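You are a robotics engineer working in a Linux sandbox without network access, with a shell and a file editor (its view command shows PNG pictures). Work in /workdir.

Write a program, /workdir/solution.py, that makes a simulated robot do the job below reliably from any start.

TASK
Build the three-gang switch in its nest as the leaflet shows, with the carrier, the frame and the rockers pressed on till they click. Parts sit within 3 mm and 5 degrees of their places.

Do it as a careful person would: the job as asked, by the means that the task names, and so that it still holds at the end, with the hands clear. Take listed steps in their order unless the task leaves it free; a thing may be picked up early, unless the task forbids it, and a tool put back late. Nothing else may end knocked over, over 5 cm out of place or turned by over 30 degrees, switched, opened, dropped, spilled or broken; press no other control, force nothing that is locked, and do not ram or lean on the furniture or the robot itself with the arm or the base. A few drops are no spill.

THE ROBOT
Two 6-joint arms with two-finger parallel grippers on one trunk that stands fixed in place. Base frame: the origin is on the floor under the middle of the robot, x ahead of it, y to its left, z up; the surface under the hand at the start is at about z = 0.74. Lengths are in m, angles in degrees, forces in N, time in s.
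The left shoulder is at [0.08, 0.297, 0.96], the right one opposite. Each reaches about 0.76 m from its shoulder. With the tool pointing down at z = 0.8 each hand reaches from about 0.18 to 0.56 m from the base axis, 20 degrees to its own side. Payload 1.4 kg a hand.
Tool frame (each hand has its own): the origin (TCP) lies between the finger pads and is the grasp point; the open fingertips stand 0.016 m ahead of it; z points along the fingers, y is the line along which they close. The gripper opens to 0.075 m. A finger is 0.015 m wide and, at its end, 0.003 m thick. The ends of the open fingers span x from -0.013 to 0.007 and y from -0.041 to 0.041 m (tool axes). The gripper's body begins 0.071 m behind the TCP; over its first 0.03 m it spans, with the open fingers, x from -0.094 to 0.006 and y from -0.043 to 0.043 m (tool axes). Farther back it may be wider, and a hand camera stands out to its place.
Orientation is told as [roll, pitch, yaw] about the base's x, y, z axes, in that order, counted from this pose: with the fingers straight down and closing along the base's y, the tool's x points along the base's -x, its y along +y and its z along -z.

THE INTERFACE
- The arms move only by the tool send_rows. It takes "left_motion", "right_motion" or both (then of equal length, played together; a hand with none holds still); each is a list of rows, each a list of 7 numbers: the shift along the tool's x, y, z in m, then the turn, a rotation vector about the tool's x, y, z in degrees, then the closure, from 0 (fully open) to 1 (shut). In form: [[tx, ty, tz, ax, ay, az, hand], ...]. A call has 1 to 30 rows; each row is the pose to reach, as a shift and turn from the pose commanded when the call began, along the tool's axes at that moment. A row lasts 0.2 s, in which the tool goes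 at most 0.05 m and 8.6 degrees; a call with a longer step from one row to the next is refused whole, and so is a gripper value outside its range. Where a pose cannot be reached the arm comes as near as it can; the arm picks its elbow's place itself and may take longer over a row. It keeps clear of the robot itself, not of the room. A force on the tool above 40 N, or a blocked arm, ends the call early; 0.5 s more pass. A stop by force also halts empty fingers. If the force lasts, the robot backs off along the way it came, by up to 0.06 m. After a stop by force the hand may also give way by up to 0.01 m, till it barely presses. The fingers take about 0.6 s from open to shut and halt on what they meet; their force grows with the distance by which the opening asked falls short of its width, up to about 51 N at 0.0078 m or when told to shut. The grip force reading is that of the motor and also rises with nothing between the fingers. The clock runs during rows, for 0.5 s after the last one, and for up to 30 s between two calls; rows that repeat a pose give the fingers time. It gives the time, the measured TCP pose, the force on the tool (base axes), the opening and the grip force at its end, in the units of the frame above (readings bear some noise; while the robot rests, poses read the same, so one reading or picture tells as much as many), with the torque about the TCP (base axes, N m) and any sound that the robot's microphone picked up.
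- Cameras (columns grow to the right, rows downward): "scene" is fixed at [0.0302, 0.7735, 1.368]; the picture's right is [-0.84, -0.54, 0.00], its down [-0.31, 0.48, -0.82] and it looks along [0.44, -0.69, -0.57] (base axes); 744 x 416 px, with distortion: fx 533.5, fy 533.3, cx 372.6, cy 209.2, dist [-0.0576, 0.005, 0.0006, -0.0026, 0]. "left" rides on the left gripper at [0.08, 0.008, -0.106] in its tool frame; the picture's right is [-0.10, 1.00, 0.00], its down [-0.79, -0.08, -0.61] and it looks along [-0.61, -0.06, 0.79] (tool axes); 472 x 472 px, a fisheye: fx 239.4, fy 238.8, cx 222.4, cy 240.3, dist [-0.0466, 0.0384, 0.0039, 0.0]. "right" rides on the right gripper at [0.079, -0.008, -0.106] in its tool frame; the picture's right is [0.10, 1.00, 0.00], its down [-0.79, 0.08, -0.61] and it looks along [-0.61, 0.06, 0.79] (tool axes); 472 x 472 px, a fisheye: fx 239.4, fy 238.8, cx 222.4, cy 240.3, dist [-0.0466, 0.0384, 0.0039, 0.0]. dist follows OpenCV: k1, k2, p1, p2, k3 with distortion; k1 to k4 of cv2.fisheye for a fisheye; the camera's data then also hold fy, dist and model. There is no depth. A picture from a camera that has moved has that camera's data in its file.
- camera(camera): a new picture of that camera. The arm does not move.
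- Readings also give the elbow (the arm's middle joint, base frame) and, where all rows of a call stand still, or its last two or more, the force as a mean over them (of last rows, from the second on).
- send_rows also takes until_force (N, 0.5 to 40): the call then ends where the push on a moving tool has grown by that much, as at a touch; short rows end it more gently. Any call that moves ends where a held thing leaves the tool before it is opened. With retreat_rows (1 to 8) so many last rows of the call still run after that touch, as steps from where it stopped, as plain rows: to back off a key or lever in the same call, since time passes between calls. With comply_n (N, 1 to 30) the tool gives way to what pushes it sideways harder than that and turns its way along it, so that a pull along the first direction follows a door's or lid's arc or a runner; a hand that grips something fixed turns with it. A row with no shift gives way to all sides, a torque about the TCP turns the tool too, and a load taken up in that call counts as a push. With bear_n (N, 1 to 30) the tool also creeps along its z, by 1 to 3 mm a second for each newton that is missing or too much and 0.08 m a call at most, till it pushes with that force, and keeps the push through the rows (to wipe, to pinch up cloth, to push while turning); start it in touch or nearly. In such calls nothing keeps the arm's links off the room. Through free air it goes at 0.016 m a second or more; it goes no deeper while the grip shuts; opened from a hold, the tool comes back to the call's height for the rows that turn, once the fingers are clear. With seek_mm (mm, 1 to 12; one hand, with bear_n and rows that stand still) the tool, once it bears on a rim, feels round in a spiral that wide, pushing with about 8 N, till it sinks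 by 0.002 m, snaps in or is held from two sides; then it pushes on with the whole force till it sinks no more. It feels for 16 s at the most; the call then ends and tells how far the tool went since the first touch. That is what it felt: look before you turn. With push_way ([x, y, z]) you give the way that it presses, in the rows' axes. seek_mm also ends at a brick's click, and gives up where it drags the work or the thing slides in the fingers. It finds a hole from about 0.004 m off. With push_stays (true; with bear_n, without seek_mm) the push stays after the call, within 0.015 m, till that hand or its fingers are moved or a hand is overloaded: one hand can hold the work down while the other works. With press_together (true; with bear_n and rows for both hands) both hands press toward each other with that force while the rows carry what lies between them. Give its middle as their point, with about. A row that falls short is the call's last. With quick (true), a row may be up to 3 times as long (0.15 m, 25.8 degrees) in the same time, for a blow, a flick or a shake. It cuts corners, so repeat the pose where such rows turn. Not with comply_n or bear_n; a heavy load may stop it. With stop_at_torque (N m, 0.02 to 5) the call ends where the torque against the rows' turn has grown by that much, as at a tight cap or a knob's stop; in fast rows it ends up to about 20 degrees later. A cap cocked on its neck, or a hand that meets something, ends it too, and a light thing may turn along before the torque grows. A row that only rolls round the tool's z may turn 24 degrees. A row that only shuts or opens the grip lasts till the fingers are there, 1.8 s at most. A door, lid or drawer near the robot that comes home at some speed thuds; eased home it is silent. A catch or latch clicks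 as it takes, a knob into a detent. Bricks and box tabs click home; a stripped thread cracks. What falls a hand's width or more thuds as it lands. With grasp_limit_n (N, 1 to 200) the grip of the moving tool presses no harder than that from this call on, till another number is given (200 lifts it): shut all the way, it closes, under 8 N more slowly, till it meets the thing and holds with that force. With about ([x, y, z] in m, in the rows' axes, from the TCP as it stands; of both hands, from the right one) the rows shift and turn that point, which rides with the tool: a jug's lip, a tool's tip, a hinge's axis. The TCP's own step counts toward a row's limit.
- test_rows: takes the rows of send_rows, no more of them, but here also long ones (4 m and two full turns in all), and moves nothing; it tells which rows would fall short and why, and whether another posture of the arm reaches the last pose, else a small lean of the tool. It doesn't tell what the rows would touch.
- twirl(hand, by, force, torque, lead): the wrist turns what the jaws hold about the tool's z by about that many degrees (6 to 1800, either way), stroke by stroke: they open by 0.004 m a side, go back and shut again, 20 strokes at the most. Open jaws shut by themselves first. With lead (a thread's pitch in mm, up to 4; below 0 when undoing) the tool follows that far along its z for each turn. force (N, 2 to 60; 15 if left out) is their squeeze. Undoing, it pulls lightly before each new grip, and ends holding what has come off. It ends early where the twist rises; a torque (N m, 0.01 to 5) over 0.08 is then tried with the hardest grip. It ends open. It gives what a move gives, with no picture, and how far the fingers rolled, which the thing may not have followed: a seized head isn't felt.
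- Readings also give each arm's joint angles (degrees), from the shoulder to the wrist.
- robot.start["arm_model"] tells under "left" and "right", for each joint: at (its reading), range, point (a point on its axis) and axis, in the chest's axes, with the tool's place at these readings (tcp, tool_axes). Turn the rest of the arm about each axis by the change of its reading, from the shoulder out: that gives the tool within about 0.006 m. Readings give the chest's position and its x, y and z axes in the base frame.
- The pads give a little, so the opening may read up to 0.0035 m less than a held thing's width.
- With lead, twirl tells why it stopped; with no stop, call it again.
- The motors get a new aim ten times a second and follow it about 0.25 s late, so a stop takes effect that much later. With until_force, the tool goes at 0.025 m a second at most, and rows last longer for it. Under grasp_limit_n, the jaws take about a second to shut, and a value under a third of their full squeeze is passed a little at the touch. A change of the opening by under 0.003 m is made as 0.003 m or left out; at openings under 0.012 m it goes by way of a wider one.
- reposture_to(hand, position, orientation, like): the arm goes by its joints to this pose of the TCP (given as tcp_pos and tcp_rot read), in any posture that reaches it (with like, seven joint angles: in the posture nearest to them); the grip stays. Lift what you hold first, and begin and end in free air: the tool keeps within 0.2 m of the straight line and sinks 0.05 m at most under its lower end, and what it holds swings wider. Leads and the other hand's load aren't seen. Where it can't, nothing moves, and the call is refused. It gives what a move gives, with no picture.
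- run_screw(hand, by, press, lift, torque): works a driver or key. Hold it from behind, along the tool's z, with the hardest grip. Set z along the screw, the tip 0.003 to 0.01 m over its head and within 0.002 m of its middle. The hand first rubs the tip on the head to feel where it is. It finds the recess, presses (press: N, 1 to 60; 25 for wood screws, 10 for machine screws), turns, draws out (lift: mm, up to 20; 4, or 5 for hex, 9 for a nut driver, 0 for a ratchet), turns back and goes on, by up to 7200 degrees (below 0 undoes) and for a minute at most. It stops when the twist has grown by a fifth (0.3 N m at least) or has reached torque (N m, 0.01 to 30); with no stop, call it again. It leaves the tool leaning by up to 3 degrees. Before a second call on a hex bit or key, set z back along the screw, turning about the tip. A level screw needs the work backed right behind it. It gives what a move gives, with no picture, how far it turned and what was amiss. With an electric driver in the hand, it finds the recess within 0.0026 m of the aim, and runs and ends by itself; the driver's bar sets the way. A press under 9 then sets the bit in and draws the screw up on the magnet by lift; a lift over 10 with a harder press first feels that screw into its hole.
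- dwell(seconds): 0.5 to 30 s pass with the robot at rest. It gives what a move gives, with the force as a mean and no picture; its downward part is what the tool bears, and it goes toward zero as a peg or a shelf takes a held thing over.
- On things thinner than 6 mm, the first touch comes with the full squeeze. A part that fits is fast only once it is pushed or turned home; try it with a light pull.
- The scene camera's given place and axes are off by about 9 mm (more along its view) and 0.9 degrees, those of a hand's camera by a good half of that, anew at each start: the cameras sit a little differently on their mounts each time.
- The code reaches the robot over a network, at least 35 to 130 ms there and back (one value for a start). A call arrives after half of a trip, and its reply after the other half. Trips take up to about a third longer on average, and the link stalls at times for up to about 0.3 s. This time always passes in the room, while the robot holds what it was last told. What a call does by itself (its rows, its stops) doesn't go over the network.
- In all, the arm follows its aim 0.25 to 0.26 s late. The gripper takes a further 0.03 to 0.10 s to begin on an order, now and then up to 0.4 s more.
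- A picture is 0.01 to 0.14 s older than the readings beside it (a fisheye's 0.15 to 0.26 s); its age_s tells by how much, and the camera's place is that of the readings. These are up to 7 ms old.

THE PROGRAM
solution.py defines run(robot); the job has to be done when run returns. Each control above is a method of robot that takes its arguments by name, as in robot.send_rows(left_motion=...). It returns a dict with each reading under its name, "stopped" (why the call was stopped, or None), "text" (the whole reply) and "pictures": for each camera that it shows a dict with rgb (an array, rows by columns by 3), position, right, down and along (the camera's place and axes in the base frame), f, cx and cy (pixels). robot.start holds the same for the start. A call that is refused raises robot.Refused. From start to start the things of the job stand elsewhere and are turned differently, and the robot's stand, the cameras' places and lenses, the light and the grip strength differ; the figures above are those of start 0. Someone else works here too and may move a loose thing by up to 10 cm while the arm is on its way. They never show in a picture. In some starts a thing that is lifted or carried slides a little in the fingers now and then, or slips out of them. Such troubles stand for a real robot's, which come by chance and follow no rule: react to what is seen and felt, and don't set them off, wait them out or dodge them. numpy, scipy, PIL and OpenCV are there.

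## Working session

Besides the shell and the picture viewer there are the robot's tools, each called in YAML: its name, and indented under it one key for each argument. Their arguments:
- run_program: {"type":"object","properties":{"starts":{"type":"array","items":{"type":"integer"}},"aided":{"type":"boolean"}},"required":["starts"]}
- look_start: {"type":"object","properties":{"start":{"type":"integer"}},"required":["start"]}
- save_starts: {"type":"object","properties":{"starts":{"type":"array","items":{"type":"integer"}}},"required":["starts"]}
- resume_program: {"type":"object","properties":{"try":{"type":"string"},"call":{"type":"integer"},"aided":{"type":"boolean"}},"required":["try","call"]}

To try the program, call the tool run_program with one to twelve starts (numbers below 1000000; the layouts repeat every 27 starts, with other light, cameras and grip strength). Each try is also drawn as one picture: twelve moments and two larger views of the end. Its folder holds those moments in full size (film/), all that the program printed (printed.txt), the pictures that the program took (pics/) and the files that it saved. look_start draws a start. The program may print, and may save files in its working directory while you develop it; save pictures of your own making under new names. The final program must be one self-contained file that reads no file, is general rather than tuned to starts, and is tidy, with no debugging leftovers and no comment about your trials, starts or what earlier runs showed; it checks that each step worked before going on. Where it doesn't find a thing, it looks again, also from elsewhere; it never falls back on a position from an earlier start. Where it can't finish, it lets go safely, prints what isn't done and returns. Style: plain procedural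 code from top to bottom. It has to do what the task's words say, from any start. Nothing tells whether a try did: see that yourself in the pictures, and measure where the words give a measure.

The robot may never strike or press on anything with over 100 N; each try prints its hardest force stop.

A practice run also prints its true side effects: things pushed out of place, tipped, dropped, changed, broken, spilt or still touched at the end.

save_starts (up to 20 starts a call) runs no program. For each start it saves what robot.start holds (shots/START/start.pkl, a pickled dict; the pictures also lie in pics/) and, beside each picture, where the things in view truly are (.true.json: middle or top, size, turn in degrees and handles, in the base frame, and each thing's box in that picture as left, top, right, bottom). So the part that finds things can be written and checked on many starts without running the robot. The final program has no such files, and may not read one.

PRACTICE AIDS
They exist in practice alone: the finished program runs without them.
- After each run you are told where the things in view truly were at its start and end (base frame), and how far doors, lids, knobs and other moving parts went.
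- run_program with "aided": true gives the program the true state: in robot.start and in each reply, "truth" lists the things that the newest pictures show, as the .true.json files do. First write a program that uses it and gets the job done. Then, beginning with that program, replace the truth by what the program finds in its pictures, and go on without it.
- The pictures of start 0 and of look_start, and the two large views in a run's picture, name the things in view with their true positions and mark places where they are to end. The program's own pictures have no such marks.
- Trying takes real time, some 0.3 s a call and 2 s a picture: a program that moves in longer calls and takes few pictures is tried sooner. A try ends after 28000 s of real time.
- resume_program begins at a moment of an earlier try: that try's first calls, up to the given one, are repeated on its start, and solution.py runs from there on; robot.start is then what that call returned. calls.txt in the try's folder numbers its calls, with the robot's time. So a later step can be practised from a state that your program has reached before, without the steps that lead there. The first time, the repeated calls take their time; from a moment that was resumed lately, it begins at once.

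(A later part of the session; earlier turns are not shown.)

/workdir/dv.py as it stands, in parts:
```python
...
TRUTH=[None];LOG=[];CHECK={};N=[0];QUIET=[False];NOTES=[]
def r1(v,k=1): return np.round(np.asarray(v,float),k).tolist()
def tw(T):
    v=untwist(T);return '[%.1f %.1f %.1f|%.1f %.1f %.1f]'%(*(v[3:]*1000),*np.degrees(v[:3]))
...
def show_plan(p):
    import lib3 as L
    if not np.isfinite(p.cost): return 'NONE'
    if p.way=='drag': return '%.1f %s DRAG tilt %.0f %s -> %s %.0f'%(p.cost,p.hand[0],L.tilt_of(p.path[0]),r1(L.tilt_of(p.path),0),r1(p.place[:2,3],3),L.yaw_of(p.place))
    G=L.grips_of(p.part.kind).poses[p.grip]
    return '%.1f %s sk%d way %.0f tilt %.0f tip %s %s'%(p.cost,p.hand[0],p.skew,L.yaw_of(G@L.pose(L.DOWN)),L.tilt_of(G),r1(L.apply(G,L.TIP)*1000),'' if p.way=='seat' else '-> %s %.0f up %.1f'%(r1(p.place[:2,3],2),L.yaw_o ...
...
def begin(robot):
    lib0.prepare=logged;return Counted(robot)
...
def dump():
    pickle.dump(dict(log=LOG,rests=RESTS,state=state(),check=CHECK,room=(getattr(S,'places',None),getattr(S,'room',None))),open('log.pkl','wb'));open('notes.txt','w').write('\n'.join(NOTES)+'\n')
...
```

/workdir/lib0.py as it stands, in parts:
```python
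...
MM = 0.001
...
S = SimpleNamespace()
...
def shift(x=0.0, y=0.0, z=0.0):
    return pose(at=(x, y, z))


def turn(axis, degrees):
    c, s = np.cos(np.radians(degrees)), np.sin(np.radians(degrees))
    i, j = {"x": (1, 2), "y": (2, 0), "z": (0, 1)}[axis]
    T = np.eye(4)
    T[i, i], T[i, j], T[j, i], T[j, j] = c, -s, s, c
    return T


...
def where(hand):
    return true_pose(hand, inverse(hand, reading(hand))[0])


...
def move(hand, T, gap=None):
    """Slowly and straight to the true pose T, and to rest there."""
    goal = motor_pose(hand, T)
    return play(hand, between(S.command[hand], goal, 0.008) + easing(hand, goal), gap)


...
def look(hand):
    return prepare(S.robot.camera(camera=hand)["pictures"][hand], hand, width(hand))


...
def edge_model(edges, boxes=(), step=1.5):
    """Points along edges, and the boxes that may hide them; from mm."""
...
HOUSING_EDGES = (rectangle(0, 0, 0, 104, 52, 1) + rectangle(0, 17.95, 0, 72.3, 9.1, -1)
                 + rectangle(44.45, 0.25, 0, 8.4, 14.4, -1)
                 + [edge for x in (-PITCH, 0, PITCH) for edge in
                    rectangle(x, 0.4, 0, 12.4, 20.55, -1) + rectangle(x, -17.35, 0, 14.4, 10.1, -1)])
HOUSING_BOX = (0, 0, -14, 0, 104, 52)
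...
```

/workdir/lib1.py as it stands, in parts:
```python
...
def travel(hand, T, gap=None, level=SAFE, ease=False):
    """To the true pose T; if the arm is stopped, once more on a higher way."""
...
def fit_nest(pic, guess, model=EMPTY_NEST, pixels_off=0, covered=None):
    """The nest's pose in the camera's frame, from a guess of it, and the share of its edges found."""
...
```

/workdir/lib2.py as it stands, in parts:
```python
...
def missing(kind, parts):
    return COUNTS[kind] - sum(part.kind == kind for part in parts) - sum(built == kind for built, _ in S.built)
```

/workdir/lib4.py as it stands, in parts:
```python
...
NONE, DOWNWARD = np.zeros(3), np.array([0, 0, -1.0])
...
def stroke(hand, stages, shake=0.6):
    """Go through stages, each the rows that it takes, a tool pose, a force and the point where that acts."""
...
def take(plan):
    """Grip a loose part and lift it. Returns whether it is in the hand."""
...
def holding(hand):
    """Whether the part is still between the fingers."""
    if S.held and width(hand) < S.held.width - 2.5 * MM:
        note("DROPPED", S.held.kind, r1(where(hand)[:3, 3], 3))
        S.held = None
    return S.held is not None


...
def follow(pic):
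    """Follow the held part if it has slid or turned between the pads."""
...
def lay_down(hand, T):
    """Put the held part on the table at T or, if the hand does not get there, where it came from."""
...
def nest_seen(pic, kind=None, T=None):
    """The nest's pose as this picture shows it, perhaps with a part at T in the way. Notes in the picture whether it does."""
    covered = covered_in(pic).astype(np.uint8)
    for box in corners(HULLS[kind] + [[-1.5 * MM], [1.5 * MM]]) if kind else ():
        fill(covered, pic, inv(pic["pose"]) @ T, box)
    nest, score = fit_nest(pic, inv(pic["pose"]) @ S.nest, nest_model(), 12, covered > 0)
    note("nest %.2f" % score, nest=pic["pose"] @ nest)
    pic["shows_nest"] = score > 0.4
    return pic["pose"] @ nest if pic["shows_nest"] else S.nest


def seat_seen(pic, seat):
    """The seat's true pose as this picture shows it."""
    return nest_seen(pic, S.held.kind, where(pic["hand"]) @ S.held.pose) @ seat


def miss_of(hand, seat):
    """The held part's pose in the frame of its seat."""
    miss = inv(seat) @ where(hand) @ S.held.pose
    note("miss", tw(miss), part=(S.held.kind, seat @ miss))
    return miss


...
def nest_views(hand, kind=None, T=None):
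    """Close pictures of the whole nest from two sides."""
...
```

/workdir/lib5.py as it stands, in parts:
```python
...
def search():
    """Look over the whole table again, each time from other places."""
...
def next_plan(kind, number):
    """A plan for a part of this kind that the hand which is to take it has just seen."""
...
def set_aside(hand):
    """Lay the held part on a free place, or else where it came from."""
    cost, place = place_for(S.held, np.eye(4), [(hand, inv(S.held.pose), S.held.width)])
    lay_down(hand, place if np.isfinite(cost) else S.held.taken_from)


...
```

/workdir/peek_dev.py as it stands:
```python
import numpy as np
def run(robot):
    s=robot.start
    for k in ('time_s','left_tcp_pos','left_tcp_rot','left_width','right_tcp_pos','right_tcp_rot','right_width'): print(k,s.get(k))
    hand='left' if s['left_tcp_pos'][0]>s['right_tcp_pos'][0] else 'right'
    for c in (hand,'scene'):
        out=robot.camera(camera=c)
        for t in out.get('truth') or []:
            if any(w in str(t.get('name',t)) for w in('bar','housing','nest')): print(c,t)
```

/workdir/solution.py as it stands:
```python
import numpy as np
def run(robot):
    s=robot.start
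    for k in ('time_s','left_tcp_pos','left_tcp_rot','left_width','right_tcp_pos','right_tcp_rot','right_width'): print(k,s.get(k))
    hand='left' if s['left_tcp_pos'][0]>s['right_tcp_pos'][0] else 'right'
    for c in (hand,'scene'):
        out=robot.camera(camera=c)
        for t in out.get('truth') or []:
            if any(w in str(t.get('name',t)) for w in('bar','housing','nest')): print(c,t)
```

View /workdir/v/a.png

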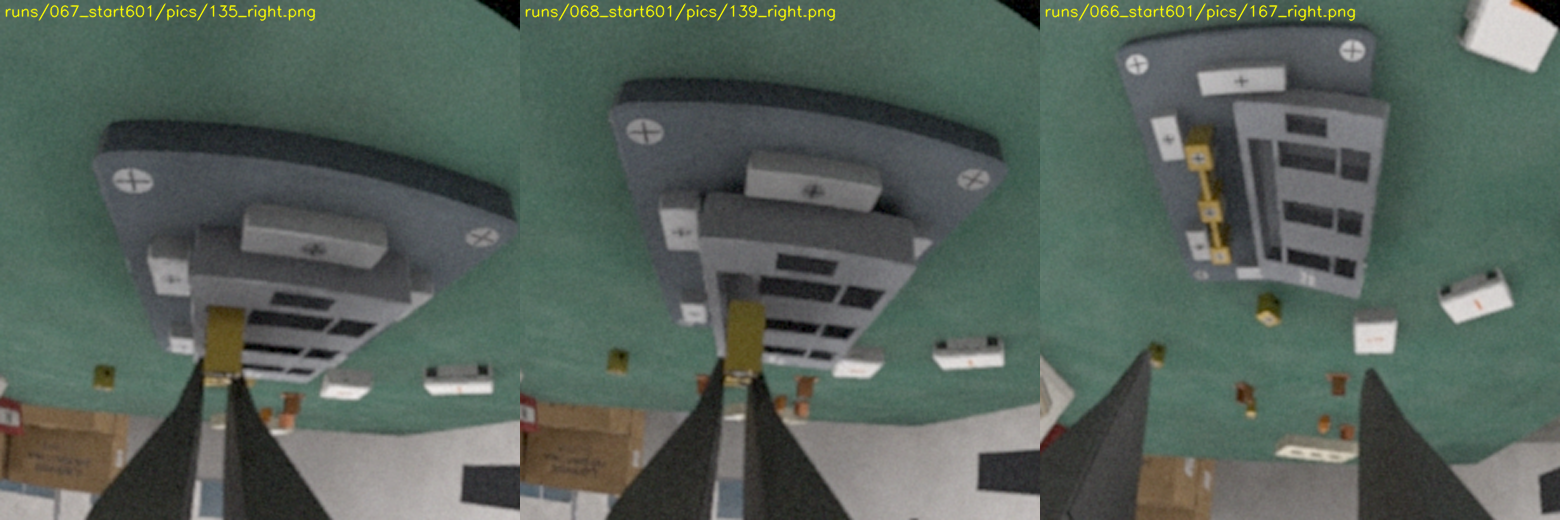

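```bash
cd /workdir
cat lib2.py
```

```text
from lib1 import *
from scipy.spatial import ConvexHull

# ---------------------------------------------------------------- the parts
# Each in its own frame: the origin under its middle, the axes as the nest's when it is built in.


def ring(low, high, length, depth, inner_length, inner_depth):
    return ([(0, s * (depth + inner_depth) / 4, low, high, length, (depth - inner_depth) / 2) for s in (-1, 1)]
            + [(s * (length + inner_length) / 4, 0, low, high, (length - inner_length) / 2, inner_depth) for s in (-1, 1)])


GANGS = (-PITCH, 0, PITCH)
FLIPS = (np.eye(4), turn("z", 180))
# Screw heads, rivets and wire holes, which tell how a part lies: the middle, the way it faces and the radius.
DOTS = {
    "bar": [((x, 0, 18.1), (0, 0, 1), 3.1) for x in GANGS] + [((x, s * 4.6, 6), (0, s, 0), 2.3) for x in GANGS for s in (-1, 1)],
    "contact": [((0, s * 8, 3.4), (0, 0, 1), 1.95) for s in (-1, 1)],
    "terminal": [((0, 0, 18.1), (0, 0, 1), 3.2)] + [((0, s * 5.1, 6), (0, s, 0), 2.3) for s in (-1, 1)],
}


def around(middle, way, radius, count=10):
    """Points on a circle that faces up or along y."""
    angles = np.arange(count)[:, None] * 2 * np.pi / count
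    return middle + radius * (np.cos(angles) * [1, 0, 0] + np.sin(angles) * np.cross(way, (1, 0, 0)))


def dot_edges(kind):
    rims = [around(middle, way, 1.05 * radius) for middle, way, radius in DOTS[kind]]
    return [(rim[k - 1], rim[k], 0) for rim in rims for k in range(len(rim))]


MODELS = {
    "bar": solid([([(x, 0, 1.6, 18, 12, 9) for x in GANGS] + [(0, 0, 1.6, 17.3, 60, 2.1)], 0.2)], dot_edges("bar")),
    "contact": solid([([(0, 0, 2, 3.3, 12, 20.6)] + [(s * 5.25, 0, 3.3, 18, 1.5, 13) for s in (-1, 1)], 0)],
                     dot_edges("contact"), 1),
    "terminal": solid([([(0, 0, 1.5, 18, 14, 10)], 0.4)], dot_edges("terminal"), 1),
    "lamp": solid([([(0, 0, 0, 12.5, 8, 14)], 0.3), ([(0, 0, 12.5, 17.8, 7.1, 12.8)], 1.6)], (), 1),
    "carrier": solid([(ring(13, 18, 109, 57, 79.75, 16.25) + [(s * 15, 0, 13, 18, 10.25, 16.25) for s in (-1, 1)]
                       + ring(0, 13, 109, 57, 104.6, 52.6), 0.3)], (), 2),
    "toggle": solid([([(0, 0, 17.4, 26, 23.8, 19.7)], 1.1), ([(0, 0, 12, 17.4, 19, 15)], 0.3), ([(0, 0, 0, 12, 4, 4)], 1.1)]),
    "frame": solid([(ring(3.4, 9, 118, 71.7, 91, 45.8), 1.2), (ring(0, 3.4, 113, 61, 109.5, 57.5), 0)], (), 2),
    "rocker": solid([([(0, 0, 6, 12, 28.7, 44)], 1.3),
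                     ([(0, s * 21, 0.2, 6, 28.4, 2) for s in (-1, 1)] + ring(0, 6, 28, 25, 24.4, 20.4), 0)],
                    rectangle(0, 0, 12.1, 12, 2.5), 1.5),
    "holder": solid([([(0, 0, 0, 22, 140, 44)], 0)], [edge for x in (-48, 0, 48) for edge in rectangle(x, 0, 22.1, 20.5, 16.5)], 3),
    "rest": solid([([(s * 52, 0, 0, 14, 12, 76) for s in (-1, 1)] + [(0, 0, 0, 4, 92, 20)], 0)], (), 3),
}
HULLS = {kind: spans([(0, 0, 0, *model.boxes.max((0, 1))[[2, 0, 1]] * [1, 2, 2] / MM)]) for kind, model in MODELS.items()}
HULLS.update({kind: MODELS[kind].boxes for kind in ("carrier", "toggle", "frame", "rest")},
             contact=spans([(0, 0, 0, 3.3, 12, 20.6), (0, 0, 0, 18, 12, 13)]))
NEST_BOXES = spans([HOUSING_BOX, (0, 0, -24, -13, 150, 92), (0, 0, -14, -6.6, 125, 30), (0, 0, -14, -6.6, 90, 73)])
# Colours as stretches in (redness, blueness, lightness).
BRASS = [((0.06, -0.3, 0.5), (0.13, -0.65, 0.3)), ((0.13, -0.65, 0.3), (0.08, -1.35, -0.3)), ((0.05, -0.5, -0.2), (0, -1.1, -0.8))]
BROWN = [((0.2, -0.1, 0.1), (0.42, -0.3, -0.3)), ((0.42, -0.3, -0.3), (0.4, -0.5, -1.3))]
COLOURS = {
    "bar": BRASS, "terminal": BRASS, "holder": BROWN, "rest": BROWN,
    "contact": [((0.25, -0.2, 0.4), (0.55, -0.45, 0)), ((0.55, -0.45, 0), (1.0, -0.8, -1.1)), ((0.3, -0.3, -0.2), (0.42, -0.55, -0.9))],
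    "lamp": [((0.4, -0.7, 0.4), (0.58, -1.4, -0.1)), ((0.4, -0.85, -0.4), (0.6, -1.6, -0.6))],
    "carrier": [((0, -0.13, 1), (0, -0.16, 0.1))],
    "toggle": [((-0.04, 0.02, -0.15), (-0.04, 0.02, -1.4))],
    "frame": [((0.11, -0.42, 0.7), (0.13, -0.6, -0.1))],
    "rocker": [((-0.03, 0, 1.1), (-0.04, 0, 0.3))],
}


def corners(boxes):
    return np.stack([np.stack([boxes[:, a, 0], boxes[:, b, 1], boxes[:, c, 2]], -1)
                     for a, b, c in itertools.product((0, 1), repeat=3)], 1)


def size_of(kind):
    return MODELS[kind].boxes.max((0, 1)) * [2, 2, 1]


def outer_box(kind):
    return np.array([[MODELS[kind].boxes.min((0, 1)), MODELS[kind].boxes.max((0, 1))]])


def middle_of(kind):
    return size_of(kind) * [0, 0, 0.5]


def centre_of(kind, T):
    return apply(T, middle_of(kind))


def likeness(kind, rgb):
    """How well each colour suits the part."""
    colours, best = np.stack(chroma(rgb), -1) / np.float32([0.08, 0.1, 0.3]), np.inf
    for a, b in np.float32(COLOURS[kind]) / np.float32([0.08, 0.1, 0.3]):
        share = np.clip((colours - a) @ (b - a) / ((b - a) @ (b - a)), 0, 1)
        best = np.minimum(best, ((colours - a - share[..., None] * (b - a)) ** 2).sum(-1))
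    return 1 / (1 + (best / 2.2) ** 2)


def above(values, limit, blur):
    return 0.5 + 0.5 * np.tanh((values - limit) / blur)


def not_mat(rgb):
    red, _, light = chroma(rgb)
    return above(red, 0.15 * np.clip(light, -0.35, 0.5) - 0.2, 0.04)


def brassy(rgb):
    red, blue, _ = chroma(rgb)
    return above(-blue, 0.42, 0.1) * above(red, -0.15, 0.05)


def on_level(pic, pixels, level):
    way, eye = rays(pic, np.asarray(pixels, float)) @ pic["pose"][:3, :3].T, pic["pose"][:3, 3]
    return eye + way * ((level - eye[2]) / np.minimum(way[..., 2], -0.02))[..., None]


def patch_around(pic, at, half, count):
    """An undistorted cut-out that looks straight at a point, and its camera's pose."""
    eye = pic["pose"][:3, 3]
    z = (at - eye) / norm(at - eye)
    x = np.cross(pic["pose"][:3, 1], z)
    view = pose(np.column_stack([x / norm(x), np.cross(z, x) / norm(x), z]), eye)
    focal = count / 2 / half * norm(at - eye)
    u, v = np.meshgrid(*[(np.arange(count) - (count - 1) / 2) / focal] * 2)
    pixels = project(pic, apply(inv(pic["pose"]) @ view, np.dstack([u, v, np.ones_like(u)])))
    rgb = cv2.remap(balanced(pic), pixels.astype(np.float32), None, cv2.INTER_LINEAR)
    return SimpleNamespace(view=view, focal=focal, count=count, rgb=rgb,
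                           valid=in_view(pic, pixels) & ~lookup(covered_in(pic), pixels))


def shadow(patch, T, boxes):
    """The pixels of the cut-out that the boxes at the pose T cover."""
    points = apply(inv(patch.view) @ T, corners(boxes))
    pixels = points[..., :2] / np.maximum(points[..., 2:], 0.01) * patch.focal + (patch.count - 1) / 2
    mask = np.zeros((patch.count * 2,) * 2, np.uint8)
    for box in pixels:
        cv2.fillConvexPoly(mask, cv2.convexHull(np.rint(box * 16 + 4).astype(np.int32)), 255, cv2.LINE_8, 3)
    return cv2.resize(mask, None, fx=0.5, fy=0.5, interpolation=cv2.INTER_AREA).astype(np.float32) / 255


def showing(patch, kind):
    """Which pixels of the cut-out show any thing, and which have this part's colour."""
    thing, light = not_mat(patch.rgb) * patch.valid, chroma(patch.rgb)[2]
    dark = above(np.median(np.append(light[patch.valid & (thing < 0.2)], -0.2)) - light, 0.6, 0.12) * patch.valid
    own = thing * likeness(kind, patch.rgb)
    if kind == "toggle":
        own = np.maximum(np.maximum(own, dark), thing * brassy(patch.rgb))
    return np.maximum(thing, dark), own


def overlaps(patch, kind, T, slide):
    """How well the part's shape covers its colour, for each shift by up to slide pixels."""
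    if not hasattr(patch, "maps"):
        thing, own = showing(patch, kind)
        patch.maps = [np.float32(m) for m in (0.6 * own + 0.4 * thing - (patch.valid - thing) + 0.6 * ~patch.valid, own)]
    inner = slice(slide, patch.count - slide)
    shape = shadow(patch, T, MODELS[kind].boxes)[inner, inner]
    rim = cv2.dilate(shape, np.ones((9, 9))) - shape
    return (cv2.matchTemplate(patch.maps[0], shape, cv2.TM_CCORR)
            - cv2.matchTemplate(patch.maps[1], rim, cv2.TM_CCORR)) / (shape.sum() + 1)


def slid_to_fit(patch, kind, T, slide):
    """How well the part's shape fits the cut-out at best when it is slid on the level, and that pose."""
    scores, centre, eye = overlaps(patch, kind, T, slide), centre_of(kind, T), patch.view[:3, 3]
    v, u = np.unravel_index(scores.argmax(), scores.shape)
    sight = apply(inv(patch.view), centre)
    way = patch.view[:3, :3] @ (sight / sight[2] * patch.focal + [u - slide, v - slide, 0])
    return float(scores.max()), shift(*eye + way * (centre[2] - eye[2]) / min(way[2], -1e-3) - centre) @ T


def shape_guesses(pic, kind, at, rest, off):
    """Poses near the point at which the part's shape fits the picture, the best first."""
    radius, middle = norm(size_of(kind)) / 2, apply(rest, middle_of(kind))
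    patch, slide = patch_around(pic, at, 1.15 * radius + off, 96), int(48 * off / (1.15 * radius + off))
    centre = on_level(pic, project(pic, apply(inv(pic["pose"]), at)), TABLE + middle[2])
    return sorted((slid_to_fit(patch, kind, shift(*centre) @ turn("z", yaw) @ shift(*-middle) @ rest, slide)
                   for yaw in np.arange(0, 180 if abs(rest[2, 2]) > 0.99 else 360, 6 if radius > 0.03 else 12)),
                  key=lambda guess: -guess[0])


LYING, PROPPED = (0.3, 0.3, 6, 4, 4, 0.3), (8, 8, 6, 4, 4, 6)


def fit_part(pics, kind, T, spread=LYING, reaches=(3, 2.5, 2, 1.5, 1, 1)):
    """Fit a part near the pose T; spread counts about and along the room's axes."""
    level = shift(*centre_of(kind, T))
    return fit_edges([(pic, pic["pose"], MODELS[kind], covered_in(pic)) for pic in pics], level, spread, reaches, inv(level) @ T)


def shape_score(pic, kind, T):
    patch = patch_around(pic, centre_of(kind, T), 0.575 * norm(size_of(kind)) + 0.008, 96)
    return float(overlaps(patch, kind, T, 0)[0, 0])


def colours_at(pic, T, points, boxes):
    """The colours of those points of a body at T that are in plain view."""
    pixels = project(pic, apply(inv(pic["pose"]) @ T, points))
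    seen = in_view(pic, pixels) & ~lookup(covered_in(pic), pixels) & ~hidden(points, (inv(T) @ pic["pose"])[:3, 3], boxes)
    return lookup(balanced(pic), pixels[seen])


def dots_score(pic, kind, T):
    """Above 0 if the part's dots show where they should, below if they do not."""
    scores = []
    for middle, way, radius in DOTS.get(kind, ()):
        sight = (inv(T) @ pic["pose"])[:3, 3] - np.array(middle) * MM
        dot, rim = (colours_at(pic, T, around(middle, way, share * radius) * MM, MODELS[kind].boxes) for share in (0.45, 1.35))
        if sight @ way > 0.3 * norm(sight) and min(len(dot), len(rim)) > 5:
            contrast = np.median(np.stack(chroma(dot), -1), 0) - np.median(np.stack(chroma(rim), -1), 0)
            scores.append(min(norm(contrast / [0.3, 0.3, 0.9]), 1) - 0.5)
    return np.mean(scores or 0)


def pin_score(pic, T):
    """Above 0 if a toggle's brass pin shows where it should, below if it does not."""
    patch, boxes = patch_around(pic, centre_of("toggle", T), 0.024, 64), MODELS["toggle"].boxes
    pin = shadow(patch, T, boxes[2:]) * (1 - shadow(patch, T, boxes[:2]) * ((inv(T) @ pic["pose"])[2, 3] > 0.012)) * patch.valid
    brass = brassy(patch.rgb) * patch.valid * cv2.dilate(shadow(patch, T, boxes), np.ones((19, 19)))
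    return (2 * (pin * brass).sum() + 8) / (pin.sum() + brass.sum() + 16) - 0.5


def refit(pic, kind, T, spread=LYING, height_doubt=0.0, off=0.008):
    """A part's pose in a picture, from one that may be off by so much, and a score from 0 to 1 for the fit.

    height_doubt tells how far the camera's height may be off, in shares of the doubt about the part's place.
    """
    centre, radius = centre_of(kind, T), norm(size_of(kind)) / 2
    patch, slide = patch_around(pic, centre, 1.15 * radius + off, 96), int(48 * off / (1.15 * radius + off))
    T = slid_to_fit(patch, kind, T, slide)[1]
    sight, doubts = centre_of(kind, T) - pic["pose"][:3, 3], np.array([1, 1, height_doubt + 1e-6]) ** 2
    T = shift(*-sight * ((centre_of(kind, T) - centre) / doubts @ sight) / (sight / doubts @ sight)) @ T
    T, edges = fit_part([pic], kind, T, spread, (3, 2.5, 2, 1.5, 1, 1) if spread is LYING else (8, 8, 6, 6, 4, 4, 3, 3, 2, 1.5, 1, 1))
    return T, (shape_score(pic, kind, T) + edges) / 2 + 0.2 * (pin_score(pic, T) if kind == "toggle" else dots_score(pic, kind, T))


def locate(pics, kind, at, rest, off, spread=LYING):
    """The part near a point, lying in the given way, with its score."""
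    best, tried = SimpleNamespace(kind=kind, pose=shift(*at[:2], TABLE), score=0.0), []
    for guessed, T in shape_guesses(pics[0], kind, at, rest, off):
        if len(tried) == 4 or (tried and guessed < tried[0][0] - 0.15):
            break
        if all(min(angle(T @ flip, U) for flip in FLIPS) > 20 for _, U in tried):
            tried.append((guessed, T))
            T, score = refit(pics[0], kind, T, spread)
            score = np.mean([score] + [refit(pic, kind, T, spread, off=0.022)[1] for pic in pics[1:]])
            if score > best.score:
                best.pose, best.score = T, score
    return best


@functools.cache
def rests_of(kind):
    """The ways in which the part can lie on a level surface, the upright one first."""
    boxes = HULLS[kind]
    points, volumes = corners(boxes).reshape(-1, 3), np.prod(boxes[:, 1] - boxes[:, 0], axis=1)
    weight, hull, rests = volumes @ boxes.mean(1) / volumes.sum(), ConvexHull(points), [np.eye(4)]
    for plane in hull.equations:
        down = plane[:3] * (1 if plane[0] + plane[1] > 0 else [-1, -1, 1])
        foot = weight - plane[:3] * (plane[:3] @ weight + plane[3])
        stable = (hull.equations[:, :3] @ foot + hull.equations[:, 3]).max() < 1e-6
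        if stable and all(rest[2, :3] @ down > -0.98 for rest in rests):
            axis = np.cross(down, (0, 0, -1)) + [1e-9, 0, 0]
            T = twist(np.r_[axis / norm(axis) * np.arccos(np.clip(-down[2], -1, 1)), 0, 0, 0])
            if -plane[3] - plane[:3] @ weight < 0.015 or not rests:
                rests.append(shift(z=-apply(T, points)[:, 2].min()) @ T)
    return rests


def rest_of(part):
    """How the part lies, whichever way it is turned."""
    return max(rests_of(part.kind), key=lambda rest: max(rest[2, :3] @ (part.pose @ flip)[2, :3] for flip in FLIPS))


def recognise(pics, kind, at, off, upright, likely=None):
    """The part near a point. Unless it is known to stand upright, all ways of lying are tried, the likely one favoured."""
    rests = rests_of(kind)[:1] if upright else rests_of(kind)
    found = [locate(pics, kind, at, rest, off) for rest in rests]
    merits = [part.score + 0.04 * (rest is likely) - 0.07 * sum(rest is other for other in S.doubted) for part, rest in zip(found, rests)]
    note("rests", r1(merits, 2)) if len(merits) > 1 and len(pics) > 1 else None
    if kind == "frame" and max(merits) < 0.85:
        found += [locate(pics, kind, at, shift(z=height), off, PROPPED) for height in (0, 0.01)]
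        merits += [part.score - 0.04 for part in found[-2:]]
    best = found[np.argmax(merits)]
    best.upright = upright
    return best


# ---------------------------------------------------------------- surveying the table

FIXTURES = ("holder", "rest")
COUNTS = dict(holder=1, carrier=1, frame=1, rest=1, rocker=3, bar=1, toggle=3, contact=3, terminal=3, lamp=1)


def view_worth(pic, places):
    """Near and steep views are the best."""
    way = places - pic["pose"][:3, 3]
    return way[..., 2] ** 4 / (way ** 2).sum(-1) ** 4


def best_views(pics, at, radius):
    ring = at + radius * np.array([(0, 0, 0), (1, 0, 0), (-1, 0, 0), (0, 1, 0), (0, -1, 0)])

    def worth(pic):
        pixels = project(pic, apply(inv(pic["pose"]), ring))
        return view_worth(pic, at) * np.mean(in_view(pic, pixels) & ~lookup(covered_in(pic), pixels)) ** 12

    return sorted(pics, key=worth, reverse=True)


def footprint(places, T, boxes, margin):
    mask = np.zeros(places.shape[:2], np.uint8)
    for box in apply(T, corners(boxes + [[-margin], [margin]])):
        cv2.fillConvexPoly(mask, cv2.convexHull(np.rint((box[:, :2] - places[0, 0, :2]) / 0.002).astype(np.int32)), 1)
    return mask > 0


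def spots_of(evidence, places, kind):
    """The places with most of a part's colour."""
    side = int(norm(size_of(kind)[:2]) / 0.002 * 0.8) | 1
    amount, spots = cv2.GaussianBlur(cv2.blur(evidence, (side, side)), (0, 0), side / 5), []
    while len(spots) < COUNTS[kind] + 4 and amount.max() > 0.04:
        v, u = np.unravel_index(amount.argmax(), amount.shape)
        spots.append(places[v, u])
        cv2.circle(amount, (int(u), int(v)), side, 0, -1)
    return spots


def room_on_mat(things, places):
    """For each place, how far it is from the mat's edge and from large things that stand on it."""
    green = cv2.morphologyEx(np.uint8(things < 0.3), cv2.MORPH_OPEN, np.ones((9, 9)))
    mat = np.zeros_like(green)
    cv2.fillConvexPoly(mat, cv2.convexHull(max(cv2.findContours(green, cv2.RETR_EXTERNAL, cv2.CHAIN_APPROX_SIMPLE)[0],
                                               key=cv2.contourArea)), 1)
    large = cv2.morphologyEx(np.uint8(things > 0.5), cv2.MORPH_OPEN, np.ones((39, 39))) > 0
    mat[large & ~footprint(places, S.nest, NEST_BOXES, 0.05) | (places[..., 0] > 0.82)] = 0
    return cv2.distanceTransform(np.pad(mat, 1), cv2.DIST_L2, 3)[1:-1, 1:-1] * 0.002


def mosaic(pics):
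    """The table from above, put together from the best views: colours, their worth and their places."""
    total, weight = 0, 1e-9
    for pic in pics:
        rgb, valid, places = from_above(pic, TABLE + 0.012)
        worth = valid * view_worth(pic, places)
        total, weight = total + rgb * worth[..., None], weight + worth
    return np.float32(total / weight[..., None]), weight, places


def survey(pics, untouched=False):
    """Find all loose parts and the fixtures in pictures of the whole table."""
    views, weights, (places, _) = zip(*(mosaic([pic for pic in pics if pic["hand"] == hand]) for hand in HANDS))
    darks = [above(-chroma(rgb)[2], 0.6, 0.1) for rgb in views]
    things = [np.float32(np.maximum(not_mat(rgb), dark) * (weight > 0.3 * np.maximum(*weights)))
              for rgb, dark, weight in zip(views, darks, weights)]
    S.places, S.room = places, room_on_mat(np.where(weights[0] > weights[1], *things), places)
    free, found = (S.room > 0.005) & ~footprint(places, S.nest, NEST_BOXES, 0.003), []
    for kinds in (("holder", "carrier", "frame"), ("rest", "rocker", "bar"), ("toggle", "contact", "terminal", "lamp")):
        offers = []
        for kind in (kind for kind in kinds if missing(kind, found)):
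            radius = norm(size_of(kind)[:2]) / 2
            evidences = [free * thing * np.maximum(likeness(kind, rgb), dark * (kind == "toggle"))
                         for thing, dark, rgb in zip(things, darks, views)]
            evidence = np.maximum(*evidences)
            for at in spots_of(evidence, places, kind):
                near = norm(places - at, axis=2) < radius
                shares = {hand: own[near].sum() for hand, own in zip(HANDS, evidences)}
                telling = [pic for pic in pics if shares[pic["hand"]] > 0.7 * max(shares.values())]
                upright = kind in FIXTURES or untouched or any(
                    old.kind == kind and old.upright and norm((old.pose[:3, 3] - at)[:2]) < 0.015 + radius / 2 for old in S.loose)
                likely = None if S.failed else rests_of(kind)[0]
                part = recognise(best_views(telling, at, radius)[:1], kind, at, 0.016 + radius / 8, upright, likely)
                mask = footprint(places, part.pose, HULLS[kind], 0)
                offers.append((part.score + 0.4 * evidence[mask].sum() / (mask.sum() + 1), part))
                note("offer", kind, r1(at[:2], 3), "%.2f %.2f" % (part.score, offers[-1][0]))
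        offers.sort(key=lambda offer: -offer[0])
        for (margin, least), (merit, part) in itertools.product(((0.014, 0.7), (0.003, 0.78), (0.014, 0.55)), offers):
            taken = any(inside(apply(inv(other.pose), centre_of(part.kind, part.pose)), outer_box(other.kind), margin)
                        for other in found if other.kind not in ("frame", "rest") and part.kind != "rest")
            if missing(part.kind, found) and merit > least and not taken:
                free[footprint(places, part.pose, HULLS[part.kind], 0.003)] = False
                found.append(part)
    found.sort(key=lambda part: -min(norm(part.pose[:3, 3] - arm_base(hand)) for hand in HANDS))
    S.loose = [part for part in found if part.kind not in FIXTURES]
    S.fixtures = [part for part in found if part.kind in FIXTURES]


def missing(kind, parts):
    return COUNTS[kind] - sum(part.kind == kind for part in parts) - sum(built == kind for built, _ in S.built)
```

```bash
cd /workdir; cat lib1.py; cat ex5.py; cat far2_dev.py; cat ed.py
```

```text
from lib0 import *

CAMERA_BOX = apply(shift(80, 0, -106) @ turn("y", -37), list(itertools.product((-11, 11), (-14, -5, 5, 14), (-28, -17, -7, 3)))) * MM
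HAND_CORNERS = np.vstack([CAMERA_BOX, np.array([(x, y, z) for x, z in ((7, 16), (-13, 16), (7, -71), (-97, -51))
                                                for y in (-43, 43)]) * MM])
SAFE = TABLE + 0.075


def lifted(T, level=SAFE):
    """The pose raised till all of the hand and its load is above the level."""
    points = HAND_CORNERS
    if S.held:
        points = np.vstack([points, apply(S.held.pose, S.held.corners)])
    return shift(z=max(0, level - apply(T, points)[:, 2].min())) @ T


def kept_off(T):
    """The pose, moved ahead till the hand is well clear of the robot's body."""
    for ahead in np.arange(0, 0.15, 0.005):
        if body_room(shift(x=ahead) @ T) > 0.02:
            break
    return shift(x=ahead) @ T


def way_to(hand, goal, level):
    """Motor poses that lead to the goal through the free room above the table."""
    first, last = (drawn_in(hand, lifted(P, level)) for P in (S.command[hand], goal))
    poses = [S.command[hand]]
    for P in [first] + [drawn_in(hand, kept_off(lifted(P, level))) for P in swing(hand, first, last)] + [last, goal]:
        poses += between(poses[-1], P, 0.045, 8.3)
    return poses[1:]


def travel(hand, T, gap=None, level=SAFE, ease=False):
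    """To the true pose T; if the arm is stopped, once more on a higher way."""
    goal = drawn_in(hand, motor_pose(hand, drawn_in(hand, T)), 4 * MM)
    if not any(play(hand, way_to(hand, goal, height) + (easing(hand, goal) if ease else [goal] * 2), gap)
               for height in (level, level + 0.03)):
        return False
    if ease and S.rests[hand] >= 4:
        S.droop[hand] += 0.15 * np.clip(inverse(hand, reading(hand))[0] - inverse(hand, goal)[0], -STICKING, STICKING)
    # A stop leaves the commanded pose unknown; the places where the arm comes to rest tell it anew.
    while S.rests[hand] < 4 and play(hand, easing(hand, goal)):
        S.rests[hand] += 1
        asked = forward(hand, inverse(hand, reading(hand))[0] - S.droop[hand])
        S.command[hand] = blend(S.command[hand], asked, 1 / S.rests[hand])
    return True


def park(hand, gap=None):
    return travel(hand, aimed((0.27, 0.45 * SIDE[hand], 0.93), 15 * SIDE[hand]), gap)


# ---------------------------------------------------------------- colours

MAT = np.array([57.0, 88.0, 76.0], np.float32)
WORK_AREA = np.array(list(itertools.product(np.arange(0.26, 0.7, 0.012), np.arange(-0.54, 0.54, 0.012), [TABLE])))


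def note_cast(pic):
    """Learn a camera's colour cast from a picture of the table, most of which the mat covers."""
    pixels = project(pic, apply(inv(pic["pose"]), WORK_AREA))
    table = lookup(cv2.blur(pic["rgb"], (5, 5)), pixels[in_view(pic, pixels) & ~lookup(covered_in(pic), pixels)])
    S.gains[pic["hand"]] = MAT / np.float32(np.maximum(np.median(table, axis=0), 1))


def balanced(pic):
    """The picture with its colours scaled so that the mat has its usual green."""
    if "balanced" not in pic:
        rgb = cv2.GaussianBlur(pic["rgb"].astype(np.float32), (0, 0), 0.8) * S.gains[pic["hand"]]
        some = cv2.blur(rgb, (5, 5))[::4, ::4].reshape(-1, 3)
        green = some[(some[:, 1] > 1.15 * some[:, 0] + 3) & (some[:, 1] > some[:, 2]) & (some[:, 2] > 0.5 * some[:, 1])]
        pic["balanced"] = rgb * MAT / np.median(green, axis=0) if len(green) > 200 else rgb
    return pic["balanced"]


def chroma(rgb):
    """Redness, blueness and lightness."""
    r, g, b = np.moveaxis(np.log(rgb + 6), -1, 0)
    return r - g, b - g, g - np.log(MAT[1] + 6)


def from_above(pic, level, step=0.002):
    """The table as seen from above: colours, which of them are valid, and their places."""
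    x, y = np.meshgrid(np.arange(0.2, 0.86, step), np.arange(-0.66, 0.66, step))
    places = np.dstack([x, y, np.full_like(x, level)])
    pixels = project(pic, apply(inv(pic["pose"]), places))
    valid = in_view(pic, pixels) & ~lookup(hand_mask(pic, 4), pixels)
    return cv2.remap(balanced(pic), pixels.astype(np.float32), None, cv2.INTER_LINEAR), valid, places


# ---------------------------------------------------------------- finding the nest

NEST_TOP = TABLE + 0.024


def fit_nest(pic, guess, model=EMPTY_NEST, pixels_off=0, covered=None):
    """The nest's pose in the camera's frame, from a guess of it, and the share of its edges found."""
    covered = covered_in(pic) if covered is None else covered
    if pixels_off:
        wide = pixels_off > 15
        guess = search_edges(pic, guess, model, pixels_off, (-9, -6, -3, 0, 3, 6, 9) if wide else (0,),
                             (0.94, 0.97, 1, 1.03, 1.06) if wide else (0.98, 1, 1.02), covered)
    return fit_edges([(pic, np.eye(4), model, covered)], guess, [2, 2, 2, 4, 4, 4])


def find_nest(pics):
    """The nest is the large blue-grey thing whose edges fit the model."""
    best = (0, np.eye(4))
    for pic in pics:
        rgb, valid, places = from_above(pic, NEST_TOP - 0.012)
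        red, blue, _ = chroma(rgb)
        mask = cv2.morphologyEx((valid & (red > -0.25) & (red < 0.12) & (blue > -0.03)).astype(np.uint8),
                                cv2.MORPH_CLOSE, np.ones((5, 5)))
        _, labels, stats, _ = cv2.connectedComponentsWithStats(cv2.morphologyEx(mask, cv2.MORPH_OPEN, np.ones((9, 9))))
        for k in np.nonzero((stats[:, 4] > 2000) & (stats[:, 4] < 6500))[0]:
            middle, sides, slant = cv2.minAreaRect((places[labels == k][:, :2] / MM).astype(np.float32))
            for flip in (0, 180):
                guess = shift(middle[0] * MM, middle[1] * MM, NEST_TOP) @ turn("z", slant + flip + 90 * (sides[1] > sides[0]))
                T, score = fit_nest(pic, inv(pic["pose"]) @ guess, pixels_off=20)
                best = max(best, (score, pic["pose"] @ T), key=lambda found: found[0])
    return best


# ---------------------------------------------------------------- calibrating the arms on the nest

ERROR_SPREAD = np.r_[np.radians([1.2, 1.5, 1.5, 1.5, 1.5, 3, 0.01, 0.6, 0.6, 0.5, 0.4, 0.01, 0.7, 0.7, 0.7]), 0.002, 0.002, 0.003]


def calibrate():
    """Fit the arms' errors and the nest's place to all sightings of the nest."""
    def unpack(v):
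        return ({"left": v[:18] * ERROR_SPREAD, "right": v[18:36] * ERROR_SPREAD},
                shift(v[36] * 0.01, v[37] * 0.01, NEST_TOP) @ turn("z", v[38]))

    def misses(v):
        errors, nest = unpack(v)
        out = [v[:36]]
        for hand, q, seen in S.sightings:
            miss = untwist(inv(true_pose(hand, q, errors[hand]) @ S.mount[hand] @ seen) @ nest)
            far = norm(seen[:3, 3]) / 0.2
            out += [miss[:3] / np.radians(0.15 + 0.15 * far ** 2), miss[3:] / ((0.5 + 0.3 * far ** 2) * MM)]
        return np.concatenate(out)

    v = np.r_[S.errors["left"] / ERROR_SPREAD, S.errors["right"] / ERROR_SPREAD, S.nest[:2, 3] * 100, yaw_of(S.nest)]
    S.errors, S.nest = unpack(least_squares(misses, v, loss="soft_l1", f_scale=2, max_nfev=15, ftol=1e-4).x)
    return misses(v)


def viewpoint(hand, target, heading, tilt, distance, off=22):
    """The tool pose whose camera sees the target at this distance, off degrees from the fingers' direction."""
    T = aimed((0, 0, 0), heading, tilt)
    sight = apply(T @ turn("y", -off), [0, 0, distance])
    return shift(*np.array(target) - sight - apply(T, S.mount[hand][:3, 3])) @ T


def sight_nest(pic, pixels_off):
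    T, score = fit_nest(pic, inv(pic["pose"]) @ S.nest, pixels_off=pixels_off)
    if score > 0.6:
        S.sightings.append((pic["hand"], pic["q"], T))
    note("nest %.2f" % score)


def calibrate_arm(hand):
    """Look at the nest from many sides. Returns the pictures."""
    pics = []
    for heading, tilt, distance in [(0, 12, 0.27), (35, 30, 0.22), (0, 38, 0.21), (-35, 15, 0.2),
                                    (-90, 42, 0.21), (-90, 25, 0.2), (-60, 30, 0.26), (0, 25, 0.19)]:
        T = viewpoint(hand, S.nest[:3, 3], heading * SIDE[hand], tilt, distance, 15)
        travel(hand, lifted(T, TABLE + 0.06), level=TABLE + 0.06)
        pics.append(look(hand))
        sight_nest(pics[-1], 30 if len(pics) < 3 else 10)
        if len(pics) < 3:
            calibrate()
    calibrate()
    return pics


def overview(hand, aside=0.0):
    """Pictures of this arm's half of the table."""
    pics = []
    for x, y, tilt in [(0.3, 0.4, 0), (0.44, 0.47, 15), (0.57, 0.48, 27), (0.6, 0.28, 27), (0.53, 0.08, 24),
                       (0.42, 0.12, 15), (0.29, 0.15, 0)]:
        travel(hand, aimed((x - abs(aside), y * SIDE[hand] + aside, 0.92), 0, tilt), OPEN)
        pics.append(look(hand))
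    return pics


def calibrate_camera(hand):
    for aside in (0, -0.08, 0.06):
        pics = []
        for gap in (0.075, 0.045, 0.015):
            travel(hand, aimed((0.3 - abs(aside), (0.42 + aside) * SIDE[hand], 0.88), 0, -20), gap)
            play(hand, [S.command[hand]] * 2)
            pics.append(look(hand))
        score, S.mount[hand] = fit_mount(hand, pics)
        note("mount %.2f" % score, tw(inv(S.given_mount[hand]) @ S.mount[hand]))
        if score > 0.65:
            return


def get_ready():
    """Find the nest and learn the errors of the cameras and arms. Returns pictures of the whole table, if it found the nest."""
    pics = []
    for hand in HANDS:
        note_cast(prepare(S.robot.start["pictures"][hand], hand, OPEN))
        park(hand)
    for hand in HANDS:
        calibrate_camera(hand)
        for aside in (0, -0.05, 0.05):
            pics += overview(hand, aside)
            if S.nest is None:
                score, T = find_nest(pics[-7:])
                S.nest = shift(*T[:2, 3], NEST_TOP) @ turn("z", yaw_of(T)) if score > 0.55 else None
            if S.nest is not None:
                break
        else:
            return []
        pics += calibrate_arm(hand)
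        park(hand)
    return [dict(pic, pose=camera_pose(pic)) for pic in pics]
import sys;sys.path.insert(0,'/workdir')
import dv,lib5
from lib5 import *
RUN='061_start415'
def truth():
    t=[t for t in dv.TRUTH[0] if 'bar' in t['name']];return '%s/%s'%(t[0]['centre'],t[0].get('tilt')) if t else '?'
def shove(hand,seat):
    tool,at,way=seat@shift(z=4.5*MM)@inv(S.held.pose),seat[:3,3],seat[:3,0]
    st=[(3,shift(*way*3*MM*s)@tool,3*s*way+3*DOWNWARD,at) for s in (0,1,1,-1,-1,0.6,-0.6,0)]
    stroke(hand,st+[(4,shift(z=-3.5*MM)@tool,4*DOWNWARD,at)])
def run(robot):
  try:
    dv.resume(robot,RUN,'held bar0');dv.QUIET[0]=True;hand=S.working
    seat=seat_of('bar',0)
    seat=min((seat@f for f in FLIPS),key=lambda s:strain(hand,S.nest@s@inv(S.held.pose)))
    for bias in (3,-3,4,-4,2,-2,5,-5,0,3,-3):
        travel(hand,shift(z=0.0225)@S.nest@seat@inv(S.held.pose),ease=True)
        pic=look(hand);aim=shift(*S.nest[:3,0]*bias*MM)@seat_seen(pic,seat)
        feel_in(hand,aim,False);pic=look(hand);a=truth();m=tw(miss_of(hand,seat_seen(pic,seat)))
        shove(hand,aim);pic=look(hand);print(bias,a,m,'->',truth(),tw(miss_of(hand,seat_seen(pic,seat))),force_of(hand))
        rise(hand,0.02)
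        if not holding(hand): break
  finally: dv.dump()
"""bar, then the farthest small part; in odd starts the far part is let fall where it stood"""
import sys;sys.path.insert(0,'/workdir')
import dv,lib5,lib4
from lib5 import *
def run(robot):
  try:
    dv.QUIET[0]=True
    ALL=[(k,n) for k in FITS for n in (0,2,1)[:COUNTS[k]]]
    def build():
        print('bar',build_in('bar',0));S.built.append(('bar',0));checkpoint('done bar0')
        part=max((p for p in S.loose if p.kind not in LARGE),key=lambda p:min(norm((p.pose[:3,3]-arm_base(h))[:2]) for h in HANDS))
        kind=part.kind;S.built=ALL[:max(1,ALL.index((kind,0)))];S.failed,S.detours=[],0
        for p in [p for p in S.loose if p.kind==kind and p is not part]: S.loose=without(S.loose,p);S.fixtures.append(p)
        dropped=False
        for k in range(10):
            if missing(kind,S.loose+S.fixtures): print('lost',kind);break
            plan=next_plan(kind,0)
            note("PLAN",kind,0,show_plan(plan))
            if np.isinf(plan.cost): continue
            S.detours+=plan.way!='seat'
            if plan.way=='drag': drag(plan)
            elif not take(plan): note_failure(plan)
            elif not dropped:
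                print('first take ok',kind,k,'awry',S.held.awry);dropped=True;h=plan.hand;T=S.held.taken_from
                move(h,shift(z=.008)@T@inv(S.held.pose));play(h,[S.command[h]]*3,S.held.width+.025);S.held=None;note('LOST',kind);rise(h,.04)
                S.loose.insert(0,SimpleNamespace(kind=kind,pose=T,upright=False))
            elif plan.way=='mat': lay_down(plan.hand,plan.place)
            elif S.held.awry: set_aside(plan.hand)
            else: print('second take ok',kind,k);set_aside(plan.hand);break
        checkpoint('done '+kind)
    lib5.build=build
    lib5.run(dv.begin(robot))
  finally: dv.dump()
import re
def sub(f,a,b):
    s=open(f).read();assert s.count(a)==1,(f,s.count(a),a);open(f,'w').write(s.replace(a,b))
def fn(f,name,new):
    """replace a whole top-level function (new may hold several, or be empty)"""
    s=open(f).read();m=re.search(r'(^@[^\n]*\n)?^def %s\(.*?(?=^\S|\Z)'%name,s,re.S|re.M);assert m,(f,name)
    tail=m.group(0)[len(m.group(0).rstrip('\n')):]
    open(f,'w').write(s[:m.start()]+(new.strip('\n')+tail if new else '')+s[m.end():])
```

```bash
cd /workdir; cat > ex6.py <<'P'
"""repeated bar insertions with deliberate aiming errors"""
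import sys;sys.path.insert(0,'/workdir')
import dv,lib5,lib4,lib3
from lib5 import *
def truth():
    t=[t for t in dv.TRUTH[0] if 'bar' in t['name']]
    return '%s t%s y%.0f'%(r1((np.array(t[0]['centre'])-SEAT[0])*1000,0),t[0].get('tilt'),abs(t[0]['yaw'])-90) if t else '?'
SEAT=[None]
def toe_in(hand, seat):
    grip, rim = inv(S.held.pose), seat @ shift(z=9 * MM)
    away = np.sign((seat @ grip)[:3, 2] @ seat[:3, 0])

    def stage(rows, beyond, z, pitch, down, pull=0.0, side=0.0):
        T = rim @ shift(away * beyond * MM, 0, z * MM) @ turn("y", -away * pitch) @ turn("x", -3 * side) @ shift(z=-0.5 * MM)
        return rows, T @ grip, seat[:3, :3] @ [-away * pull, 2.2 * side, -down], rim[:3, 3]

    stages = [stage(0, 5, 7.5, 4, 0), stage(4, 5, 2.5, 4, 0), stage(2, 5, 0, 4, 2)]
    move(hand, stages[0][1])
    for k in range(20):
        values = [np.interp(k, (0, 6, 13, 19), row) for row in ((5, 5, -2, -1), (0, -1, -2.5, -3), (4, 4, 3, -1), (2, 2.5, 3, 4), (0, 0, 2.5, 2))]
        stages.append(stage(1, *values, min(1, (k + 1) / 2, (20 - k) / 6) * np.sin(k * np.pi / 3)))
    return stroke(hand, stages + [stage(4, 0, -8.5, 0, 4)])
def run(robot):
  try:
    dv.QUIET[0]=True
    def build():
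        dice=np.random.default_rng(int(robot.start['left_tcp_pos'][0]*1e4))
        for cycle in range(4):
            S.failed,S.detours=[],9
            for k in range(4):
                if missing('bar',S.loose): search()
                plan=next_plan('bar',0)
                if np.isinf(plan.cost): continue
                if take(plan):
                    if plan.way=='seat': break
                    lay_down(plan.hand,plan.place)
            else: print('no take');return
            hand,seat=plan.hand,plan.seat
            print(show_plan(plan))
            for trial in range(3):
                travel(hand,shift(z=0.0225)@S.nest@seat@inv(S.held.pose),ease=True)
                if not holding(hand): break
                pic=look(hand);follow(pic);seen=seat_seen(pic,seat)
                if SEAT[0] is None: SEAT[0]=np.r_[np.round(S.nest[:2,3]+[0.002,0],2)+[0.016,0],0.763]
                if not pic['shows_nest']: print('nest not seen')
                away=np.sign((seen@inv(S.held.pose))[:3,2]@seen[:3,0])
                bias=np.array([dice.choice([-3,0,3]),dice.choice([-1,0,1])])*(trial>0)
                ok=toe_in(hand,seen@shift(*bias*MM*[away,1]));pic=look(hand)
                print(' ',len(dv.LOG)-1,'bias',bias,'away y%+.0f'%(away*seen[1,0]),truth(),tw(miss_of(hand,seat_seen(pic,seat))),'' if ok else 'STOP')
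                T=where(hand);stroke(hand,[(0,T,NONE,T[:3,3]),(3,T,NONE,T[:3,3]),(12,shift(z=0.016)@T,NONE,T[:3,3])],1.0)
            if holding(hand): set_aside(hand)
            pics=nest_views(hand)
            sc=[fit_nest(p,inv(p['pose'])@S.nest,edge_model(HOUSING_EDGES,[HOUSING_BOX],2))[1] for p in pics]
            if min(sc)<0.5: print('housing moved?',r1(sc,2));return
    lib5.build=build
    lib5.run(dv.begin(robot))
  finally: dv.dump()
P
cp ex6.py solution.py; python -c "import ex6"; grep -h 'PLAN bar' runs/06[34]*/notes.txt | head -30
```

```text
88/38 PLAN bar 0 9.8 l sk28 way 180 tilt 48 tip [-5.3, 0.0, 12.0] -> [0.4, -0.16] 150 up 1.0
113/43 PLAN bar 0 3.3 r sk0 way 180 tilt 24 tip [-2.7, 0.0, 12.0] 
88/38 PLAN bar 0 6.3 l sk0 way 0 tilt 42 tip [2.7, 0.0, 10.5] -> [0.42, 0.18] -75 up 1.0
111/43 PLAN bar 0 3.3 l sk0 way 180 tilt 24 tip [-2.7, 0.0, 12.0] 
89/38 PLAN bar 0 11.9 r sk0 way 0 tilt 45 tip [5.3, 0.0, 15.0] 
88/38 PLAN bar 0 5.5 l sk0 way 0 tilt -0 tip [0.0, 0.0, 9.0] -> [0.36, 0.04] -120 up 1.0
118/45 PLAN bar 0 3.0 r sk0 way 0 tilt 21 tip [2.7, 0.0, 12.0] 
88/38 PLAN bar 0 9.8 l sk28 way 180 tilt 48 tip [-5.3, 0.0, 12.0] -> [0.4, -0.16] 150 up 1.0
111/43 PLAN bar 0 3.3 r sk0 way 180 tilt 24 tip [-2.7, 0.0, 12.0] 
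89/38 PLAN bar 0 12.0 r sk0 way 0 tilt 45 tip [5.3, 0.0, 15.0] 
89/38 PLAN bar 0 12.2 r sk0 way 0 tilt 48 tip [5.3, 0.0, 15.0] 
89/38 PLAN bar 0 12.1 r sk0 way 0 tilt 48 tip [5.3, 0.0, 15.0] 
88/38 PLAN bar 0 10.4 l sk28 way 180 tilt 54 tip [-5.3, 0.0, 13.5] -> [0.3, -0.04] 45 up 1.0
108/43 PLAN bar 0 2.7 l sk0 way 180 tilt 18 tip [-2.7, 0.0, 12.0] 
91/39 PLAN bar 0 4.2 r sk8 way 180 tilt 24 tip [-2.7, 0.0, 12.0] 
88/38 PLAN bar 0 4.4 l sk0 way 0 tilt 24 tip [2.7, 0.0, 12.0] 
88/38 PLAN bar 0 3.1 l sk0 way 180 tilt 21 tip [-2.7, 0.0, 12.0] 
88/38 PLAN bar 0 2.6 l sk0 way 0 tilt 15 tip [2.7, 0.0, 12.0] 
92/39 PLAN bar 0 5.1 r sk0 way 0 tilt 24 tip [-5.3, 0.0, 12.0] 
155/62 PLAN bar 0 3.7 r sk0 way 0 tilt -0 tip [0.0, 0.0, 10.5] 
88/38 PLAN bar 0 4.2 l sk0 way 0 tilt 24 tip [2.7, 0.0, 12.0] 
147/61 PLAN bar 0 17.5 l sk0 way -90 tilt -36 tip [-0.0, -4.3, 7.5] -> [0.36, 0.32] 15 up 1.0
166/66 PLAN bar 0 5.5 l sk0 way 0 tilt -9 tip [0.0, 0.0, 10.5] 
88/38 PLAN bar 0 9.8 l sk15 way 180 tilt 51 tip [-5.3, 0.0, 12.0] -> [0.44, 0.24] 90 up 1.0
102/41 PLAN bar 0 11.3 l sk15 way 180 tilt 51 tip [-2.7, 0.0, 12.0] -> [0.44, 0.24] 90 up 1.0
126/46 PLAN bar 0 3.8 l sk0 way 180 tilt 24 tip [-2.7, 0.0, 12.0] 
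```

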